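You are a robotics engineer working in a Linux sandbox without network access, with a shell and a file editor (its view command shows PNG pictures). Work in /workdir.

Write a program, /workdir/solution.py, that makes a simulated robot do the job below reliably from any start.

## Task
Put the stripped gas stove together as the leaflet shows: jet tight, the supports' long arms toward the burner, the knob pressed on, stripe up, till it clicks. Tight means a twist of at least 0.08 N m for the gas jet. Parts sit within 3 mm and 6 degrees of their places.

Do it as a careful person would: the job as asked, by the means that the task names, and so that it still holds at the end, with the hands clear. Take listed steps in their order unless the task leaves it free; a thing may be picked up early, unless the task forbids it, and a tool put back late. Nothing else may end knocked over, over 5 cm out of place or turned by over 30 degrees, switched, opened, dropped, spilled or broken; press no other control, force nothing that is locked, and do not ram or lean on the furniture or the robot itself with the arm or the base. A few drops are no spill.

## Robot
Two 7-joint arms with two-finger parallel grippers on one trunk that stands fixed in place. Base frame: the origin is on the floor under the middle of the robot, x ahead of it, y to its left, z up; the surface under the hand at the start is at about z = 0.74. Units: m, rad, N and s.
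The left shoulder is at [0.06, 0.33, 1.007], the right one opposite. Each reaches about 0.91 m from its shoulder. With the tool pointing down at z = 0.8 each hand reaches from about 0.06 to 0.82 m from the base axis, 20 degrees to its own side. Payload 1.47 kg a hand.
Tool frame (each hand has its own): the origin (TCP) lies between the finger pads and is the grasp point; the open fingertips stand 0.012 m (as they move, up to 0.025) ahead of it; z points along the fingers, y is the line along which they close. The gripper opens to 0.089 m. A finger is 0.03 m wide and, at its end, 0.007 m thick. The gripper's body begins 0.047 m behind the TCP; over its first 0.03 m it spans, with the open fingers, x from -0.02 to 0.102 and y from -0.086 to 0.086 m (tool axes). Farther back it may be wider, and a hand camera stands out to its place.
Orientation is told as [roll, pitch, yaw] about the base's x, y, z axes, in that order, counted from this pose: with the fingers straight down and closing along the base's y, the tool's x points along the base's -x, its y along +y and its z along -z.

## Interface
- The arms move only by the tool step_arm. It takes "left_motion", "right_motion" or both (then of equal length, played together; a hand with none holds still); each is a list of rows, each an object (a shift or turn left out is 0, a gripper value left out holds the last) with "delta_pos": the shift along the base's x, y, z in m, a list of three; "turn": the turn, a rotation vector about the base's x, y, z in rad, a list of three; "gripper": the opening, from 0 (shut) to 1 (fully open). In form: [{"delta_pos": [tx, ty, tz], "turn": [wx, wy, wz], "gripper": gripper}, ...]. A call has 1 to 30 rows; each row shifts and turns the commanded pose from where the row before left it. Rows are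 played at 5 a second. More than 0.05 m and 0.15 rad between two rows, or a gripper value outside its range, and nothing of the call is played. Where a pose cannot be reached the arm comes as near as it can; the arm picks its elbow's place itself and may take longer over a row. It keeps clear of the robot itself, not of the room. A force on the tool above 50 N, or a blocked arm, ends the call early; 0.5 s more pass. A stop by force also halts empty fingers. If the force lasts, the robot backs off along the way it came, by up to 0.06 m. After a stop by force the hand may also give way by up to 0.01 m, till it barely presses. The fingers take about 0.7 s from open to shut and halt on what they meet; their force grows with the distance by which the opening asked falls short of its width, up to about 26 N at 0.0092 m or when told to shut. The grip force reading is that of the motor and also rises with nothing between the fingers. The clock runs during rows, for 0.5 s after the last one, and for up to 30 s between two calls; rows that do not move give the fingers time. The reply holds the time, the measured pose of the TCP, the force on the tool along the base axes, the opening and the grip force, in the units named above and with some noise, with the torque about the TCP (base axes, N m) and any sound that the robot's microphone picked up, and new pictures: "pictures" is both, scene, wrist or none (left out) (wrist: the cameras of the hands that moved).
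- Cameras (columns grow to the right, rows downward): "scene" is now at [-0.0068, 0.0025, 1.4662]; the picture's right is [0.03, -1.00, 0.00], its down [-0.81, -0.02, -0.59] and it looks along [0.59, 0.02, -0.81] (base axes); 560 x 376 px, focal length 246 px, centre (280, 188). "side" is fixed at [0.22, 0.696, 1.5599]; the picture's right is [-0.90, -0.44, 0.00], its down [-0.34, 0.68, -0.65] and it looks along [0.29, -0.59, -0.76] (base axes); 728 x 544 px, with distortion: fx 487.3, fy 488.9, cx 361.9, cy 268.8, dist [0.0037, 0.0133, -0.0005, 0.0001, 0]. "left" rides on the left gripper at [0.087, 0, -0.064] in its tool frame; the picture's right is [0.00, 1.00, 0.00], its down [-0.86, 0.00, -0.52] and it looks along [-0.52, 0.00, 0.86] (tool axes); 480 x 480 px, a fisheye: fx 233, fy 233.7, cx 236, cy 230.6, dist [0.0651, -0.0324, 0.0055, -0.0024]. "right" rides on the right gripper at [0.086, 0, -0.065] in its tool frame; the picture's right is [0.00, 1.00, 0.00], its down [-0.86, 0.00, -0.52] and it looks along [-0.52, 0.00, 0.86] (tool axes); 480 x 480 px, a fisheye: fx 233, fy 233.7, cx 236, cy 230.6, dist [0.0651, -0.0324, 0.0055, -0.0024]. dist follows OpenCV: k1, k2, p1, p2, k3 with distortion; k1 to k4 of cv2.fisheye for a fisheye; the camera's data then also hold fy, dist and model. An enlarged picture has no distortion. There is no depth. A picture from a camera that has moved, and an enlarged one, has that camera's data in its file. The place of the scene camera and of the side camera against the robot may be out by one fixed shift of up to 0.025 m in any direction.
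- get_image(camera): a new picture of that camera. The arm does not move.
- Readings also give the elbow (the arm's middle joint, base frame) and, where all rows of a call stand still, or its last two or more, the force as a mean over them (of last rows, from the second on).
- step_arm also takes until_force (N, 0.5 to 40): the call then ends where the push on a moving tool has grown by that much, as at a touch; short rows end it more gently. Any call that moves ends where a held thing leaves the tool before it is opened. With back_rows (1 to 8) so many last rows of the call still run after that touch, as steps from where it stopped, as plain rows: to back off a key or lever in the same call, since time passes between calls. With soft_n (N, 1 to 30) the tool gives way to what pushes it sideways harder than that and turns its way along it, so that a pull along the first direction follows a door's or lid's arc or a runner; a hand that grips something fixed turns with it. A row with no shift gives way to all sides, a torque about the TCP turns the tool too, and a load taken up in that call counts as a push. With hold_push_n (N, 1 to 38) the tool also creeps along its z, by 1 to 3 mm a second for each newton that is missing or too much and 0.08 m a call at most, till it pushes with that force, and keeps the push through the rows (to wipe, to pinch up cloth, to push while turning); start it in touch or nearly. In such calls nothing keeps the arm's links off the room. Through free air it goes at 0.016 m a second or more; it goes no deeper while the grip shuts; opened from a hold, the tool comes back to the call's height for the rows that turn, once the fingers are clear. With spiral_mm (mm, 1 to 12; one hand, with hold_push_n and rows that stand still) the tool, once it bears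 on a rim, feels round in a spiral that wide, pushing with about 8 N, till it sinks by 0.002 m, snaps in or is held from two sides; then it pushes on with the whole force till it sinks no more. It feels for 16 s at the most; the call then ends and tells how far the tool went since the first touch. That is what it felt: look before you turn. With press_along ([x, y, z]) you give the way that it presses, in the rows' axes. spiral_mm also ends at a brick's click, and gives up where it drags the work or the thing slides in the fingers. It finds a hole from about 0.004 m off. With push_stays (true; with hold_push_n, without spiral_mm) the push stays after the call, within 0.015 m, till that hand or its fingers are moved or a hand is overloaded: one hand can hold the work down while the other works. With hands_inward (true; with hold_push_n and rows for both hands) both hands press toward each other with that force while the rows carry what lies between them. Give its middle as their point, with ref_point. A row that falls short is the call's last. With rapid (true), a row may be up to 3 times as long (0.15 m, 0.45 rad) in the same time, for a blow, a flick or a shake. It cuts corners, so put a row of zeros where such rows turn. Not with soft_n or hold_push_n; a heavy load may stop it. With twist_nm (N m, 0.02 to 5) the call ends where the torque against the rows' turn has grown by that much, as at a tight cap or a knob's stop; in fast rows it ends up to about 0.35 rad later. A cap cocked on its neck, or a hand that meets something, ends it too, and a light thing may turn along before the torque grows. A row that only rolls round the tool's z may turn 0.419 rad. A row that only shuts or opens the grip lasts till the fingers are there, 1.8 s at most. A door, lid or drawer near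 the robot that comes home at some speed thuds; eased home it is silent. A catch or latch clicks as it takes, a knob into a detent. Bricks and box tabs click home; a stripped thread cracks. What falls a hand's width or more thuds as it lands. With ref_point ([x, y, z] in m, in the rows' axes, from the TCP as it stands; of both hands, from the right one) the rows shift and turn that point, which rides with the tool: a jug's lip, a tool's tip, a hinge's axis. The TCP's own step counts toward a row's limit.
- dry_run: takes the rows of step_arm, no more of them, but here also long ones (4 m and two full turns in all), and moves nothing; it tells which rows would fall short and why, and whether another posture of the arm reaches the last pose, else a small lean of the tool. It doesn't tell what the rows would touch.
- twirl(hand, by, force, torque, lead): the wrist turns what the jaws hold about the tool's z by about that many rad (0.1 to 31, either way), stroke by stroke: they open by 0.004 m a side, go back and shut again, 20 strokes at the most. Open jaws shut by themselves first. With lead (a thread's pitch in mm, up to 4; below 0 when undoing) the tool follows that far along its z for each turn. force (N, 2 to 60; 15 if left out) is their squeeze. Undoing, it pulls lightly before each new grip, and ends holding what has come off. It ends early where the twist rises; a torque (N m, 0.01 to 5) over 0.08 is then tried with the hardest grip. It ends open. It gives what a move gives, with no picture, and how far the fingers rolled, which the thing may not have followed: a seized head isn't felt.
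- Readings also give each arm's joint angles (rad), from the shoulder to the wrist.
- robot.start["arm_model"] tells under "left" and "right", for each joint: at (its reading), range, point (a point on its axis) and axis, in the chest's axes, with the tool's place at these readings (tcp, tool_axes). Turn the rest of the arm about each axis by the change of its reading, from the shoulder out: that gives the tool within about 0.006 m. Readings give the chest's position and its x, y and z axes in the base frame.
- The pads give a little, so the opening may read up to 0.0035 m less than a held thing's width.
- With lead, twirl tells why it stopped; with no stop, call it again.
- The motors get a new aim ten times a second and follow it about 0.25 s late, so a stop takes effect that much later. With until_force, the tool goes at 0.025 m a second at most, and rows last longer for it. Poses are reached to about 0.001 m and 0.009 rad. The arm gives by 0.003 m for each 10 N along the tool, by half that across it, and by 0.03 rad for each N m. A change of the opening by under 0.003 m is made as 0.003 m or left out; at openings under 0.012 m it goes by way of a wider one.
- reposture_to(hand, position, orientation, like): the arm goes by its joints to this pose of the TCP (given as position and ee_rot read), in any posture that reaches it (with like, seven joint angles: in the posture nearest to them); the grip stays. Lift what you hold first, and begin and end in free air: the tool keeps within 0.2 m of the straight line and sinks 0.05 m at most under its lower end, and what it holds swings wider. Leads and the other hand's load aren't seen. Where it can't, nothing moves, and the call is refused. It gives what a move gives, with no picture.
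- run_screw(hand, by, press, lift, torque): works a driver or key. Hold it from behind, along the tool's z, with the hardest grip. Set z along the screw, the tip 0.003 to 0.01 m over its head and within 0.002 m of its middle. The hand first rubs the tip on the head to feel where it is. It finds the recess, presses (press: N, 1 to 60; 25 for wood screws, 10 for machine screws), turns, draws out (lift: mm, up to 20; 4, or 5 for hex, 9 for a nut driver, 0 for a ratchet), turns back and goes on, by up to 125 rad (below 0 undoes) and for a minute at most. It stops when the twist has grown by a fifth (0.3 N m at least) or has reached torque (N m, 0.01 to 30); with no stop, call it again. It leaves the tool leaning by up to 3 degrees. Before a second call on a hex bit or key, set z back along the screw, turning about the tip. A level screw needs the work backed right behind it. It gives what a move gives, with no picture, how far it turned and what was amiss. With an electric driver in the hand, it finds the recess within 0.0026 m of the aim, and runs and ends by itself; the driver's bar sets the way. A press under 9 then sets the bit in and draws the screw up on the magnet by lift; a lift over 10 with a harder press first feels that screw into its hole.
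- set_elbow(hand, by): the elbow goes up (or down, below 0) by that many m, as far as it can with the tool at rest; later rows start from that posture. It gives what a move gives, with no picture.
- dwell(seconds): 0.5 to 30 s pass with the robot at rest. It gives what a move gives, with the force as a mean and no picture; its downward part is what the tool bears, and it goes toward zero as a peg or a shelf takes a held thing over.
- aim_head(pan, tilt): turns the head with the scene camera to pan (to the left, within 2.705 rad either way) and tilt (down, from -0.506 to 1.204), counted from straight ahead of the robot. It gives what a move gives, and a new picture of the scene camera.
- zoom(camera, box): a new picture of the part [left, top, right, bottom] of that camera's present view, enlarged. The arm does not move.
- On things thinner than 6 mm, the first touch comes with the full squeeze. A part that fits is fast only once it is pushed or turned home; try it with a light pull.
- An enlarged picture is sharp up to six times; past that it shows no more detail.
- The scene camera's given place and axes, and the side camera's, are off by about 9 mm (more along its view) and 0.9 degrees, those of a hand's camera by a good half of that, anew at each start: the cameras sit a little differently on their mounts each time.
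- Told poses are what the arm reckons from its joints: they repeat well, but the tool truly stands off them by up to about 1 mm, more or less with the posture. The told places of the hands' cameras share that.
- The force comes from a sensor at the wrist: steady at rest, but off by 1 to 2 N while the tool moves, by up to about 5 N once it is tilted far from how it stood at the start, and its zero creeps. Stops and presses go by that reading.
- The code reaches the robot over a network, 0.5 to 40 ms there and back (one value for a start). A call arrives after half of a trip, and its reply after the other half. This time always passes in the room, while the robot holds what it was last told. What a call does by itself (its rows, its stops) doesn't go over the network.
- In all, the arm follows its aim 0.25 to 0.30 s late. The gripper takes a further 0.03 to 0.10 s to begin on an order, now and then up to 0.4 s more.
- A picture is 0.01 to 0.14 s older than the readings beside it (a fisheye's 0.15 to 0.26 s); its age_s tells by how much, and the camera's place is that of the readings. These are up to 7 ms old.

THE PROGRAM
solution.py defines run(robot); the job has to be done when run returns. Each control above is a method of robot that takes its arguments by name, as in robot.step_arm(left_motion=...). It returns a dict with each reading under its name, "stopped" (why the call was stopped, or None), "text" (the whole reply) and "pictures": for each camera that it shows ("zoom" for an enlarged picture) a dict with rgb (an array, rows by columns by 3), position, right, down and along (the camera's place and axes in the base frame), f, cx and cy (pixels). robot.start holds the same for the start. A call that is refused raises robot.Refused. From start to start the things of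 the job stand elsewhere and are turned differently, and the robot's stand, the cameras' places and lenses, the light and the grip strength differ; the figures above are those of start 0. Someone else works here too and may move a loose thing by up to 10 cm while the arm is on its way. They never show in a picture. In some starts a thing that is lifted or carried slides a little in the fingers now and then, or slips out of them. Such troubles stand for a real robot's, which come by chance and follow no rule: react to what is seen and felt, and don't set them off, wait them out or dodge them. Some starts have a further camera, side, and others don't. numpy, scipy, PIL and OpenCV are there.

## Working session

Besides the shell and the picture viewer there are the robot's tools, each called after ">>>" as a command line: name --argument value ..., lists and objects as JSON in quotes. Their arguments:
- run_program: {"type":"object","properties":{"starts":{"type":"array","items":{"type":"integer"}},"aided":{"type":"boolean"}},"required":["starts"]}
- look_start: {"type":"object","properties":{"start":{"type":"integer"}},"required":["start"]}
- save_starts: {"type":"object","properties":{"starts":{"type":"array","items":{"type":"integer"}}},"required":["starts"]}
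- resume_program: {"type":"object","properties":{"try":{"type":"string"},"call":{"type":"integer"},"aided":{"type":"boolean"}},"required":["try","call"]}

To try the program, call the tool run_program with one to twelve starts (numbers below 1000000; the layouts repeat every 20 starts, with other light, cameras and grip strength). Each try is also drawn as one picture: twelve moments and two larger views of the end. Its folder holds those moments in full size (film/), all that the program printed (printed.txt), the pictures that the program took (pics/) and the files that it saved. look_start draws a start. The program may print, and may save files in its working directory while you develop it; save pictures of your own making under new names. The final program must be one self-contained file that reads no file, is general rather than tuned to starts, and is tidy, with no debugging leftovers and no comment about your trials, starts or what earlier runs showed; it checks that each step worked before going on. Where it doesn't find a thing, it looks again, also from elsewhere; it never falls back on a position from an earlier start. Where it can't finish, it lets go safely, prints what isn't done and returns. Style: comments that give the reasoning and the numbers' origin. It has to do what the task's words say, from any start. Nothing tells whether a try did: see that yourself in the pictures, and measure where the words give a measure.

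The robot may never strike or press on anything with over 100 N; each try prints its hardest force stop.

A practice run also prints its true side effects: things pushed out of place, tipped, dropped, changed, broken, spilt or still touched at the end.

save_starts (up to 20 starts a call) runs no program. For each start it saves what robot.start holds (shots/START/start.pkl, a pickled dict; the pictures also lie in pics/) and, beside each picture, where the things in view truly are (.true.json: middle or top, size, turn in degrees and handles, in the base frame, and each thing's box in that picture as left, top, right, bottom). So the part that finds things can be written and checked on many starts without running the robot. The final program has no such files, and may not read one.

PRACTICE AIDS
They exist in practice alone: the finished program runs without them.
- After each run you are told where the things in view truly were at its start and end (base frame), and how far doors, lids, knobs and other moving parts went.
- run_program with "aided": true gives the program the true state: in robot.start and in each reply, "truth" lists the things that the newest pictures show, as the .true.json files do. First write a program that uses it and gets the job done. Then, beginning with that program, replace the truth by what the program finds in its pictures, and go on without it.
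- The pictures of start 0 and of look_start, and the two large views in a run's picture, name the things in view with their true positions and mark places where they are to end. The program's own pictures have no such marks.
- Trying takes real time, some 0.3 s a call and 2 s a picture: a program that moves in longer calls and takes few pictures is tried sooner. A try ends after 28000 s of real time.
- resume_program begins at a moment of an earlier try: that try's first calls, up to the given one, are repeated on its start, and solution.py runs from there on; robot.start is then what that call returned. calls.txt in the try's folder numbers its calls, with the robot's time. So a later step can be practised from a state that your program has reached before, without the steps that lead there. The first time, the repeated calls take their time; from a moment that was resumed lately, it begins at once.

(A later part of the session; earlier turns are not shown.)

>>> run_program --starts '[108]' --aided true

```text
start 108: the program ran to its end; ended at 687 s after 455 calls; force stops 0; side effects: none; picture: runs/012_start108/film.png
truly, at the start (base frame, m): stripped gas stove middle [0.481, 0.14, 0.779], turned -90.0 degrees; spark igniter middle [0.333, 0.395, 0.78], turned -88.0 degrees; drip pan middle [0.551, 0.458, 0.754], turned -86.0 degrees; burner cup middle [0.497, -0.333, 0.766], turned -23.0 degrees; burner crown middle [0.329, 0.53, 0.756], turned -88.0 degrees; burner cap middle [0.378, -0.311, 0.748], turned 163.0 degrees; canister bay cover middle [0.521, -0.107, 0.753], turned -90.0 degrees; pan support middle [0.524, -0.204, 0.775], turned -99.0 degrees; pan support middle [0.564, -0.21, 0.775], turned -99.0 degrees; pan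 support middle [0.603, -0.217, 0.775], turned -99.0 degrees; pan support middle [0.643, -0.223, 0.775], turned -99.0 degrees; gas jet middle [0.331, 0.445, 0.757], turned -88.0 degrees; gas knob middle [0.309, -0.116, 0.768], turned -86.0 degrees; knob rest middle [0.314, -0.116, 0.746], turned -86.0 degrees; support rack middle [0.583, -0.22, 0.751], turned -99.0 degrees; heat cover middle [0.542, -0.5, 0.751], turned -90.0 degrees
truly, at the end (base frame, m): stripped gas stove middle [0.481, 0.142, 0.779], turned -90.0 degrees; spark igniter middle [0.487, 0.122, 0.794], turned -133.0 degrees; drip pan middle [0.486, 0.163, 0.807], turned -90.0 degrees; burner cup middle [0.487, 0.163, 0.795], turned 22.0 degrees; burner crown middle [0.487, 0.163, 0.823], turned -142.0 degrees; burner cap middle [0.487, 0.163, 0.833], turned -148.0 degrees; canister bay cover middle [0.487, 0.01, 0.823], turned -90.0 degrees; pan support middle [0.546, 0.223, 0.823], turned 45.0 degrees; pan support middle [0.427, 0.223, 0.823], turned 135.0 degrees; pan support middle [0.427, 0.104, 0.823], turned -134.0 degrees; pan support middle [0.546, 0.104, 0.823], turned -45.0 degrees; gas jet middle [0.487, 0.163, 0.779], turned -6.0 degrees; gas knob middle [0.337, 0.017, 0.781], turned -90.0 degrees; upper baking plate middle [0.37, -0.657, 0.766], turned -90.0 degrees; heat cover middle [0.542, -0.5, 0.751], turned -90.0 degrees; knob rest middle [0.314, -0.115, 0.746], turned -86.0 degrees
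```

```bash
cd /workdir; sed -n '/===== jet/,$p' runs/012_start108/log.txt | grep -v "reposture_to\|travel" | cut -c1-330 | head -90
```

```text
[73 70] ===== jet
[82 85]   grip 28.0 -> 27.6 F [0.2 0.  0. ]
[83 85]  fit 018_JET 0.33 (329.4 440.5 740.0 | 0.0 -0.0 0.0) d [-0.15  0.11  0.01] T [0.331, 0.445, 0.757] y-88.0 t0 z0.748
[86 87]  fit 019_JET 0.78 (331.9 444.2 748.0 | -0.0 -0.0 -0.0) d [-0.06 -0.03 -0.04] T [0.331, 0.445, 0.757] y-88.0 t0 z0.748
[86 87]  fit 020_JET 0.30 (329.3 439.5 740.0 | 0.0 -0.0 -0.1) d [-0.17 -0.22  0.01] T [0.331, 0.445, 0.757] y-88.0 t0 z0.748
[88 90]   press False (6, 0.004) short [0.28 0.64 0.05] F [ 0.1 -0.1  0.1] M [0.02 0.01 0.  ]
[89 91]   grip 0.0 -> 15.5 F [0. 0. 0.]
[91 92]  fit 021_JET 0.69 (331.6 443.6 747.9 | -0.8 0.4 0.0) d [-0.66 -1.1  -0.  ] T [0.332, 0.445, 0.757] y-88.0 t0 z0.748
[91 92]   held jet True (-1.3 -0.0 28.0 | 155.6 89.8 1.0) open 15.5 F [0.1 0.  0. ]
[97 100]  fit 022_JET 0.72 (486.7 159.0 803.6 | -0.6 0.1 14.8) d [-0.19 -0.48 -0.39] T [0.487, 0.161, 0.813] y-74.0 t1 z0.804
[97 100]   held jet True (-1.8 -0.1 28.4 | 155.5 89.8 1.5) open 15.5 F [ 0.1  0.  -0.3]
[99 100]  fit 023_STOVE 1.00 (487.0 160.6 740.1 | 0.0 -0.0 -89.7) d [-0.35  0.13  0.18] T [0.481, 0.14, 0.779] y-90.0 t0 z0.74
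[101 104] step_arm {'until_force': 4} | stopped in row 10 (left hand): the force on the tool changed by as much as was asked; the commanded pose now lies on the row's line, as far along as the tool got
[101 104]   press True (4,) short [-0.02 -0.79 16.87] F [-0.7  0.4  0.2] M [-0.02 -0.06  0.  ]
[102 105]   seated jet (-0.2 -0.4 7.0 | -0.2 0.0 105.0) F [-0.3 -0.2  0.1]
[103 167] twirl {'hand': 'left', 'by': 20} | fingers rolled: 20.001 / strokes: 7
[103 167]   after twirl (-1.3 2.1 5.0 | -0.4 3.1 -141.2) [-0.26  0.28  0.64  2.28 -0.31  0.65 -2.37] 0.0248
[104 239] twirl {'hand': 'left', 'by': 20} | fingers rolled: 11.938 / strokes: 8
[104 239]   after twirl (-2.8 -1.6 4.7 | 0.5 1.1 24.3) [-0.39  0.31  0.77  2.28 -0.4   0.66  0.58] 0.0248
[105 250] twirl {'hand': 'left', 'by': 20} | fingers rolled: 0.017 / strokes: 2 / stopped: the twist at the wrist rose to the torque asked for
[105 250]   after twirl (-2.7 -1.7 4.5 | 0.3 1.0 19.7) [-0.39  0.31  0.77  2.28 -0.4   0.65  0.5 ] 0.0248
[106 251]   grip 28.0 -> 28.0 F [ 0.2 -0.3  0.2]
[109 253]  fit 024_JET 0.40 (490.0 161.5 777.1 | 0.0 -0.0 -93.0) d [-0.07 -0.21 -0.01] T [0.487, 0.163, 0.779] y-6.0 t0 z0.77
[109 253]   result jet (-0.9 3.1 7.0 | 0.0 -0.0 -3.3)
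[109 253] ===== igniter
[114 260]   grip 26.0 -> 24.8 F [ 0.3 -0.2  0.1]
[115 260]  fit 025_IGNITER 0.87 (333.6 394.2 748.0 | -0.0 -0.0 -0.0) d [ 0.24  0.11 -0.01] T [0.333, 0.395, 0.78] y-88.0 t0 z0.748
[118 262]  fit 026_IGNITER 0.63 (333.4 394.2 748.0 | -0.0 -0.0 -0.0) d [0.17 0.09 0.05] T [0.333, 0.395, 0.78] y-88.0 t0 z0.748
[120 265]   press False (6, 0.004) short [ 0.2  -0.68  0.13] F [ 0.3 -0.1  0.3] M [ 0.02  0.04 -0.01]
[121 266]   grip 0.0 -> 11.6 F [ 0.2 -0.2  0. ]
[123 267]  fit 027_IGNITER 0.72 (332.9 394.7 748.1 | -0.2 0.1 -0.1) d [-0.21  0.07  0.13] T [0.333, 0.395, 0.781] y-88.0 t0 z0.748
[123 267]   held igniter True (-0.1 -0.2 54.8 | 173.8 46.6 0.1) open 11.6 F [0.3 0.  0. ]
[128 274]  fit 028_IGNITER 0.76 (487.1 119.0 806.0 | -0.1 0.0 -44.9) d [-0.04 -0.05  0.05] T [0.488, 0.12, 0.838] y-133.0 t0 z0.806
[128 274]   held igniter True (-0.2 -0.1 54.7 | 173.8 46.6 0.3) open 11.6 F [0. 0. 0.]
[130 274]  fit 029_STOVE 0.84 (486.3 162.3 740.1 | -0.1 -0.0 -90.0) d [ 0.02 -0.07 -0.01] T [0.48, 0.142, 0.779] y-90.0 t0 z0.74
[132 281] step_arm {'until_force': 4} | stopped in row 25 (left hand): the force on the tool changed by as much as was asked; the commanded pose now lies on the row's line, as far along as the tool got
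[132 281]   press True (4,) short [ 0.52  0.14 10.1 ] F [ 0.1 -0.2  0.2] M [0.03 0.02 0.  ]
[133 282]   seated igniter (-0.1 0.5 0.1 | -0.1 0.0 45.1) F [ 0.2 -0.1  0.2]
[134 282]   grip 26.0 -> 25.6 F [ 0.1 -0.2  0. ]
[137 285]  fit 030_IGNITER 0.84 (486.8 120.9 762.3 | -0.1 -0.1 -90.0) d [ 0.06 -0.02  0.01] T [0.487, 0.122, 0.794] y-133.0 t0 z0.762
[137 285]   result igniter (0.4 0.5 0.1 | -0.0 -0.0 -0.0)
[137 285] ===== pan
[141 292]   grip 63.2 -> 63.6 F [ 0.  -0.1  0.3]
[143 292]  fit 031_PAN 0.84 (551.7 457.7 740.2 | -0.0 -0.1 -86.0) d [0.12 0.   0.25] T [0.551, 0.458, 0.754] y-86.0 t0 z0.74
[147 294]  fit 032_PAN 0.84 (551.8 457.6 740.4 | -0.0 -0.1 -86.0) d [0.12 0.03 0.42] T [0.551, 0.458, 0.754] y-86.0 t0 z0.74
[149 298]   press False (6, 0.004) short [-0.53  0.04 -0.22] F [ 0.3 -0.1  0.1] M [0.01 0.02 0.  ]
[150 299]   grip 0.0 -> 50.0 F [ 0.2 -0.6 -0.1]
[152 300]  fit 033_PAN 0.77 (550.7 457.1 740.2 | -0.3 -0.3 -86.0) d [-0.09 -0.28  0.21] T [0.551, 0.458, 0.754] y-86.0 t0 z0.74
[152 300]   held pan True (-0.3 0.0 26.2 | 46.7 173.8 -0.0) open 50.0 F [-0.4 -0.6  0.6]
[157 306]  fit 034_PAN 0.74 (486.0 163.1 881.8 | -0.1 0.3 -89.9) d [0.04 0.16 0.17] T [0.487, 0.164, 0.895] y-90.0 t0 z0.881
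[157 306]   held pan True (-0.1 -0.0 26.0 | 46.8 173.8 -0.1) open 50.0 F [-0.1 -0.1 -2.3]
[160 317] step_arm {'until_force': 4} | stopped in row 11 (left hand): the force on the tool changed by as much as was asked; the commanded pose now lies on the row's line, as far along as the tool got
[160 317]   press True (4,) short [ 0.04  0.16 10.57] F [ 0.  -0.1 -1.4] M [-0.05 -0.05 -0.01]
[161 318]   seated pan (0.0 -0.8 0.6 | -0.1 0.1 0.1) F [-0.1  0.1 -1.5]
[162 319]   grip 63.2 -> 62.9 F [0.1 0.  0. ]
[166 321]  fit 035_PAN 0.86 (486.0 162.7 793.7 | -0.0 0.0 -89.9) d [-0.09 -0.27 -0.01] T [0.486, 0.163, 0.807] y-90.0 t0 z0.793
[166 321]   result pan (-0.3 -0.3 0.6 | -0.0 0.1 0.1)
[166 321] ===== cup
[175 336]   grip 68.0 -> 68.0 F [ 0.2  0.6 -0.2]
[176 336]  fit 036_CUP 0.96 (496.8 -333.4 740.0 | -0.0 0.0 0.4) d [ 0.09  0.18 -0.  ] T [0.497, -0.333, 0.766] y-23.0 t0 z0.74
[179 338]  fit 037_CUP 0.94 (496.9 -333.4 740.3 | -0.0 0.0 1.0) d [ 0.08 -0.02  0.25] T [0.497, -0.333, 0.766] y-23.0 t0 z0.74
[181 341]   press False (6, 0.004) short [-0.3  -0.38  0.07] F [ 0.3  0.8 -0.4] M [-0.11  0.04  0.  ]
[182 343]   grip 0.0 -> 55.6 F [ 0.2  0.8 -0.3]
[184 344]  fit 038_CUP 0.86 (497.0 -333.6 740.5 | -0.1 -0.0 0.8) d [0.25 0.21 0.02] T [0.497, -0.333, 0.766] y-23.0 t0 z0.74
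[184 344]   held cup True (0.3 0.0 59.6 | 166.3 68.9 0.3) open 55.6 F [ 0.3  0.7 -0.3]
[190 353]  fit 039_CUP 0.89 (485.7 162.9 834.9 | 0.1 -0.1 45.1) d [-0.04  0.25  0.16] T [0.486, 0.163, 0.859] y22.0 t0 z0.834
[190 353]   held cup True (0.6 -0.0 59.4 | -166.2 -68.9 -0.1) open 55.6 F [ 0.1  0.7 -1.1]
[192 353]  fit 040_PAN 0.84 (486.0 163.6 794.0 | -0.0 0.1 -89.9) d [-0.02 -0.32  0.33] T [0.486, 0.163, 0.807] y-90.0 t0 z0.793
[195 365] step_arm {'until_force': 4} | stopped in row 17 (right hand): the force on the tool changed by as much as was asked; the commanded pose now lies on the row's line, as far along as the tool got
[195 365]   press True (4,) short [0.27 0.01 9.71] F [ 0.2  1.  -0.1] M [-0.1   0.04  0.  ]
[196 366]   seated cup (0.0 0.3 -0.3 | 0.1 -0.0 135.0) F [ 0.2  1.  -0.3]
[197 367]   grip 68.0 -> 68.0 F [ 0.3  0.8 -0.3]
[200 369]  fit 041_CUP 0.87 (486.5 163.6 770.8 | -0.0 0.0 -82.7) d [ 0.18 -0.03  0.07] T [0.487, 0.163, 0.796] y22.0 t0 z0.77
[200 369]   result cup (0.0 0.5 -0.2 | -0.0 -0.0 7.3)
[200 369] ===== crown
[208 384]   grip 70.0 -> 70.0 F [ 0.3 -0.2  0. ]
[209 384]  fit 042_CROWN 0.69 (329.0 529.0 748.0 | -0.0 -0.0 3.0) d [ 0.24 -0.   -0.01] T [0.329, 0.53, 0.756] y-88.0 t0 z0.748
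[212 386]  fit 043_CROWN 0.50 (328.8 529.4 748.2 | -0.0 -0.0 3.2) d [-0.2   0.03  0.2 ] T [0.329, 0.53, 0.756] y-88.0 t0 z0.748
[212 386]  fit 044_CROWN 0.31 (326.5 530.4 739.9 | -0.0 -0.0 5.3) d [ 0.4   0.24 -0.05] T [0.329, 0.53, 0.756] y-88.0 t0 z0.748
[214 390]   press False (6, 0.004) short [-0.13  0.5  -0.3 ] F [ 0.3 -0.1 -0.1] M [ 0.01  0.04 -0.01]
[215 391]   grip 0.0 -> 56.0 F [ 0.3 -0.1 -0.1]
[217 392]  fit 045_CROWN 0.69 (328.8 529.6 748.5 | -0.1 -0.3 3.0) d [ 0.28 -0.18  0.67] T [0.329, 0.53, 0.756] y-88.0 t0 z0.748
[217 392]   held crown True (0.3 0.0 27.0 | -173.8 46.6 0.3) open 56.0 F [ 0.3 -0.1 -0.1]
[223 400]  fit 046_CROWN 0.68 (486.3 163.8 847.4 | -0.0 0.0 -52.5) d [0.01 0.03 0.01] T [0.486, 0.165, 0.855] y-143.0 t0 z0.847
[223 400]   held crown True (0.3 0.0 27.0 | -173.8 46.6 0.2) open 56.0 F [ 0.1 -0.3 -0.9]
[224 400]  fit 047_CUP 0.91 (486.4 162.5 770.8 | -0.0 0.0 -80.7) d [-0.07 -0.14 -0.01] T [0.487, 0.163, 0.796] y22.0 t0 z0.77
[226 405] step_arm {'until_force': 4} | stopped in row 14 (left hand): the force on the tool changed by as much as was asked; the commanded pose now lies on the row's line, as far along as the tool got
[226 405]   press True (4,) short [ 0.24 -0.02 10.32] F [ 0.2 -0.2  0. ] M [-0.01  0.04  0.  ]
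[227 406]   seated crown (0.0 0.3 0.3 | 0.0 -0.1 29.7) F [ 0.3 -0.2  0. ]
[228 407]   grip 70.0 -> 69.6 F [ 0.2 -0.3  0. ]
```

```bash
cd /workdir; sed -n '/===== cap/,$p' runs/012_start108/log.txt | grep -v "reposture_to\|travel\|stopped in row" | grep -v " fit .*SUPPORT" | cut -c1-175 | sed 's/ M \[.*//' | head -100
```

```text
[231 409] ===== cap
[240 424]   grip 71.0 -> 70.8 F [ 0.1  1.  -0.3]
[241 424]  fit 049_CAP 0.96 (378.3 -311.3 740.0 | 0.0 -0.0 2.2) d [-0.26  0.13  0.02] T [0.378, -0.311, 0.748] y163.0 t0 z0.74
[244 426]  fit 050_CAP 0.93 (378.3 -311.4 740.1 | 0.0 0.0 1.2) d [ 0.08 -0.04  0.07] T [0.378, -0.311, 0.748] y163.0 t0 z0.74
[246 429]   press False (6, 0.004) short [ 0.26  0.16 -0.26] F [ 0.   0.7 -0.4]
[247 431]   grip 0.0 -> 58.4 F [ 0.2  0.6 -0.3]
[249 432]  fit 051_CAP 0.94 (378.7 -311.3 740.7 | -0.0 -0.3 1.2) d [ 0.06 -0.06  0.83] T [0.378, -0.311, 0.749] y163.0 t0 z0.74
[249 432]   held cap True (-0.0 0.1 26.7 | 166.2 68.8 -0.4) open 58.4 F [ 0.3  0.7 -0.3]
[254 439]  fit 052_CAP 0.94 (485.8 162.0 856.8 | -0.2 0.2 49.9) d [0.03 0.08 0.17] T [0.486, 0.162, 0.864] y-148.0 t0 z0.855
[254 439]   held cap True (0.1 0.1 26.5 | 166.1 68.8 -0.3) open 58.4 F [ 0.   0.8 -1.3]
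[255 439]  fit 053_CROWN 0.79 (486.7 163.0 815.6 | -0.0 0.0 -84.8) d [-0.09 -0.11  0.05] T [0.487, 0.163, 0.823] y-142.0 t0 z0.815
[257 444]   press True (4,) short [ 0.74  0.46 10.49] F [ 0.4  1.  -0.2]
[258 446]   seated cap (-0.3 0.7 0.5 | -0.2 -0.0 134.8) F [ 0.3  0.8 -0.3]
[259 447]   grip 71.0 -> 70.8 F [ 0.2  0.9 -0.3]
[262 449]  fit 054_CAP 0.87 (487.3 163.4 826.1 | -0.0 0.0 -85.4) d [-0.11  0.06 -0.01] T [0.487, 0.163, 0.833] y-148.0 t0 z0.825
[262 449]   result cap (-0.4 0.6 0.5 | 0.0 0.0 -0.6)
[262 449] ===== support
[271 470]   grip 17.8 -> 18.1 F [ 0.1 -0.4  0. ]
[277 475]   press False (6, 0.004) short [-0.12  0.08  0.33] F [ 0.  -0.3  0. ]
[278 476]   grip 0.0 -> 4.1 F [ 0.1 -0.3  0.1]
[280 477]   held support True (-5.4 -0.1 51.9 | -179.2 -0.3 -16.5) open 4.1 F [ 0.1 -0.4  0.2]
[287 489]   held support True (-5.3 -0.2 52.0 | -179.1 -0.1 -16.3) open 4.1 F [ 0.2 -0.2 -0.9]
[289 489]  fit 059_PAN 1.00 (486.3 162.7 794.0 | -0.0 0.0 -89.9) d [-0.06 -0.26 -0.08] T [0.486, 0.163, 0.807] y-90.0 t0 z0.793
[291 495]   press True (4,) short [-0.07 -0.06 10.34] F [ 0.1 -0.2  0. ]
[292 496]   seated support (-0.1 -0.3 0.3 | -0.3 0.1 -0.1) F [ 0.  -0.3 -0.1]
[293 497]   grip 17.8 -> 18.1 F [ 0.  -0.3 -0.2]
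[296 499]   result support (0.1 -0.7 0.4 | -0.3 0.1 -0.2)
[296 499] ===== support
[304 513]   grip 17.8 -> 18.1 F [ 0.4  0.5 -0.2]
[310 519]   press False (6, 0.004) short [-1.3   0.04 -0.73] F [ 0.4  0.8 -0.3]
[311 520]   grip 0.0 -> 4.1 F [ 0.6  0.5 -0.3]
[313 521]   held support True (0.2 -0.1 52.8 | -0.0 -179.2 -0.0) open 4.1 F [ 0.6  0.6 -0.2]
[318 530]   held support True (0.2 0.0 53.1 | 0.2 -179.4 -0.1) open 4.1 F [ 0.4  0.7 -0.7]
[320 530]  fit 065_PAN 0.91 (486.2 163.5 794.0 | 0.0 0.0 -90.0) d [-0.02 -0.31  0.03] T [0.486, 0.163, 0.807] y-90.0 t0 z0.793
[322 536]   press True (4,) short [-0.2   0.65  9.23] F [0.5 0.8 0.3]
[323 537]   seated support (0.4 -0.6 -0.8 | -0.3 0.2 0.2) F [0.4 0.7 0.1]
[324 538]   grip 17.8 -> 18.1 F [ 0.4  0.6 -0.1]
[327 540]   result support (2.0 -1.0 -0.8 | -0.3 0.2 0.1)
[327 540] ===== support
[332 548]   grip 17.8 -> 18.1 F [ 0.3  0.6 -0.2]
[338 554]   press False (6, 0.004) short [-0.44 -0.32  0.27] F [ 0.3  0.7 -0.3]
[339 555]   grip 0.0 -> 4.1 F [ 0.6  0.6 -0.1]
[341 556]   held support True (0.1 0.1 52.2 | 180.0 0.1 0.1) open 4.1 F [0.6 0.6 0. ]
[346 563]   held support True (0.2 -0.1 52.0 | 180.0 0.2 -0.5) open 4.1 F [ 0.3  0.5 -0.5]
[348 563]  fit 071_PAN 0.87 (486.8 163.5 794.0 | 0.0 0.0 -90.0) d [-0.25 -0.   -0.02] T [0.486, 0.163, 0.807] y-90.0 t0 z0.793
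[350 568]   press True (4,) short [ 0.2  -0.35 11.52] F [0.6 0.7 0.1]
[351 570]   seated support (0.3 0.1 1.5 | 0.3 -0.0 -0.3) F [0.5 0.6 0.1]
[352 570]   grip 17.8 -> 18.1 F [ 0.5  0.6 -0.2]
[355 573]   result support (0.2 0.7 1.5 | 0.3 -0.0 -0.7)
[355 573] ===== support
[360 582]   grip 17.8 -> 18.1 F [ 0.3  0.6 -0.2]
[366 588]   press False (6, 0.004) short [-0.29 -0.27  0.54] F [0.5 0.6 0. ]
[367 589]   grip 0.0 -> 4.1 F [0.7 0.6 0.1]
[369 590]   held support True (-0.0 -0.1 52.5 | 0.1 179.8 0.1) open 4.1 F [0.7 0.6 0. ]
[374 597]   held support True (-0.2 -0.1 52.5 | -0.1 180.0 0.2) open 4.1 F [ 0.5  0.5 -0.8]
[376 597]  fit 077_PAN 0.90 (486.2 163.9 794.0 | 0.0 -0.0 -90.0) d [-0.11 -0.1   0.04] T [0.486, 0.163, 0.807] y-90.0 t0 z0.793
[378 600]   press True (4,) short [-0.31 -0.78 20.33] F [ 0.3  0.4 -0.6]
[379 601]   seated support (0.5 0.3 10.5 | 0.0 0.2 0.2) F [ 0.1  0.2 -0.8]
[380 602]   grip 17.8 -> 18.1 F [ 0.5  0.5 -0.2]
[383 604]   result support (-4.1 0.4 10.5 | 0.0 0.2 0.6)
[383 604] ===== cover
[387 610]   grip 27.7 -> 28.0 F [ 0.3  0.6 -0.2]
[389 610]  fit 079_COVER 0.91 (520.4 -106.9 740.1 | -0.0 0.0 89.6) d [ 0.12 -0.04  0.02] T [0.521, -0.107, 0.753] y-90.0 t0 z0.74
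[393 612]  fit 080_COVER 0.84 (519.9 -107.0 740.0 | -0.0 -0.0 89.6) d [ 0.22 -0.07  0.02] T [0.521, -0.107, 0.753] y-90.0 t0 z0.74
[395 616]   press False (6, 0.004) short [0.53 0.67 1.22] F [ 0.3  0.6 -0.2]
[396 617]   grip 0.0 -> 14.0 F [ 0.4  0.6 -0.2]
[398 618]  fit 081_COVER 0.92 (519.6 -106.3 740.7 | 0.9 0.3 89.2) d [-0.63 -0.15 -0.59] T [0.521, -0.107, 0.753] y-91.0 t0 z0.74
[398 618]   held cover True (-0.6 0.2 38.1 | -126.9 127.1 -0.4) open 14.0 F [ 0.7  0.7 -0.3]
[403 623]  fit 082_COVER 0.94 (485.9 11.2 844.3 | 0.4 0.4 89.5) d [0.11 0.01 0.09] T [0.487, 0.011, 0.856] y-90.0 t0 z0.843
[403 623]   held cover True (-0.5 0.2 38.0 | -126.9 127.0 -0.4) open 14.0 F [ 0.3  0.7 -1.4]
[405 623]  fit 083_STOVE 0.00 (481.9 152.4 740.5 | 0.0 -0.1 -89.1) d [0. 0. 0.] T [0.48, 0.142, 0.779] y-90.0 t0 z0.74
[407 628]   press True (4,) short [ 0.13  0.05 10.27] F [1.  0.9 0.7]
[408 629]   seated cover (-0.2 -0.2 0.3 | 0.3 0.8 179.7) F [1.  0.7 0.7]
[409 630]   grip 27.7 -> 27.2 F [ 0.4  0.6 -0.2]
[413 632]  fit 084_COVER 0.88 (486.9 10.8 810.8 | 0.4 0.2 89.8) d [-0.47  0.27 -0.02] T [0.487, 0.01, 0.823] y-90.0 t0 z0.81
[413 632]   result cover (-0.4 0.7 0.2 | 0.3 0.7 179.8)
[413 632] ===== knob
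[417 638]   grip 21.2 -> 21.1 F [ 0.4  0.7 -0.3]
[418 638]  fit 085_KNOB 0.72 (323.3 -114.5 768.1 | 0.0 -0.0 -85.7) d [0.1  0.25 0.05] T [0.309, -0.116, 0.768] y-86.0 t90 z0.749
[421 640]  fit 086_KNOB 0.61 (323.1 -114.6 768.2 | -0.0 -0.0 -85.9) d [ 0.2  -0.1   0.17] T [0.309, -0.116, 0.768] y-86.0 t90 z0.749
[423 643]   press False (6, 0.004) short [-0.28  0.48 -0.2 ] F [ 0.2  0.7 -0.2]
[424 644]   grip 0.0 -> 9.7 F [0.5 0.6 0.6]
[426 645]  fit 087_KNOB 0.61 (322.6 -114.2 768.7 | 0.2 -0.4 -85.7) d [-0.31  0.01  0.43] T [0.308, -0.115, 0.768] y-85.0 t91 z0.749
[426 645]   held knob True (34.7 -0.0 15.4 | -127.1 -127.1 0.1) open 9.7 F [0.4 0.6 0.5]
[431 651]  fit 088_KNOB 0.64 (317.0 17.5 781.5 | -0.1 0.2 -90.0) d [0.26 0.01 0.28] T [0.303, 0.017, 0.781] y-89.0 t90 z0.761
[431 651]   held knob True (35.0 -0.0 15.1 | 127.3 127.2 0.6) open 9.7 F [ 0.2  0.5 -0.5]
[433 654]   press True (4,) short [-18.72   0.43  -0.42] F [0.  0.2 0. ]
[434 655]   seated knob (-0.6 -9.0 -0.4 | 0.2 0.0 0.2) F [ 0.   0.6 -0.2]
[435 657]   press True (5, 0.0005) short [-7.5  -0.29  0.19] F [ 0.2  0.7 -0.4]
[436 658]   knob (-0.5 -8.4 -0.1 | 0.2 -0.1 0.1) F [-0.2 -1.3  0.1]
[437 660]   press True (8, 0.0005) short [-8.    0.81  0.29] F [ 0.2  0.5 -0.4]
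[438 662]   knob (-0.5 -8.0 -0.0 | 0.1 -0.2 0.2) F [ 0.3  0.7 -0.4]
[439 665]   press False (8, 0.0005) short [-1.7  -0.29 -0.01] F [-4.  -0.7  1.3]
[440 666]   knob (-0.7 -1.8 0.0 | -0.1 -0.4 0.3) F [-4.  -0.8  1.4]
[441 668]   grip 21.2 -> 21.6 F [ 0.2  0.6 -0.4]
[444 670]  fit 089_KNOB 0.25 (349.2 15.1 781.3 | 0.2 -0.2 -97.8) d [ 0.88  1.53 -0.  ] T [0.337, 0.017, 0.781] y-90.0 t90 z0.76
[444 670]   result knob (1.9 -4.1 -0.4 | 0.2 0.0 -7.8)
[455 686] stripped gas stove [0.481, 0.142, 0.779] -90.0 0 [0.74, 0.818]
[455 686] spark igniter [0.487, 0.122, 0.794] -133.0 0 [0.762, 0.827]
[455 686] drip pan [0.486, 0.163, 0.807] -90.0 0 [0.793, 0.82]
```

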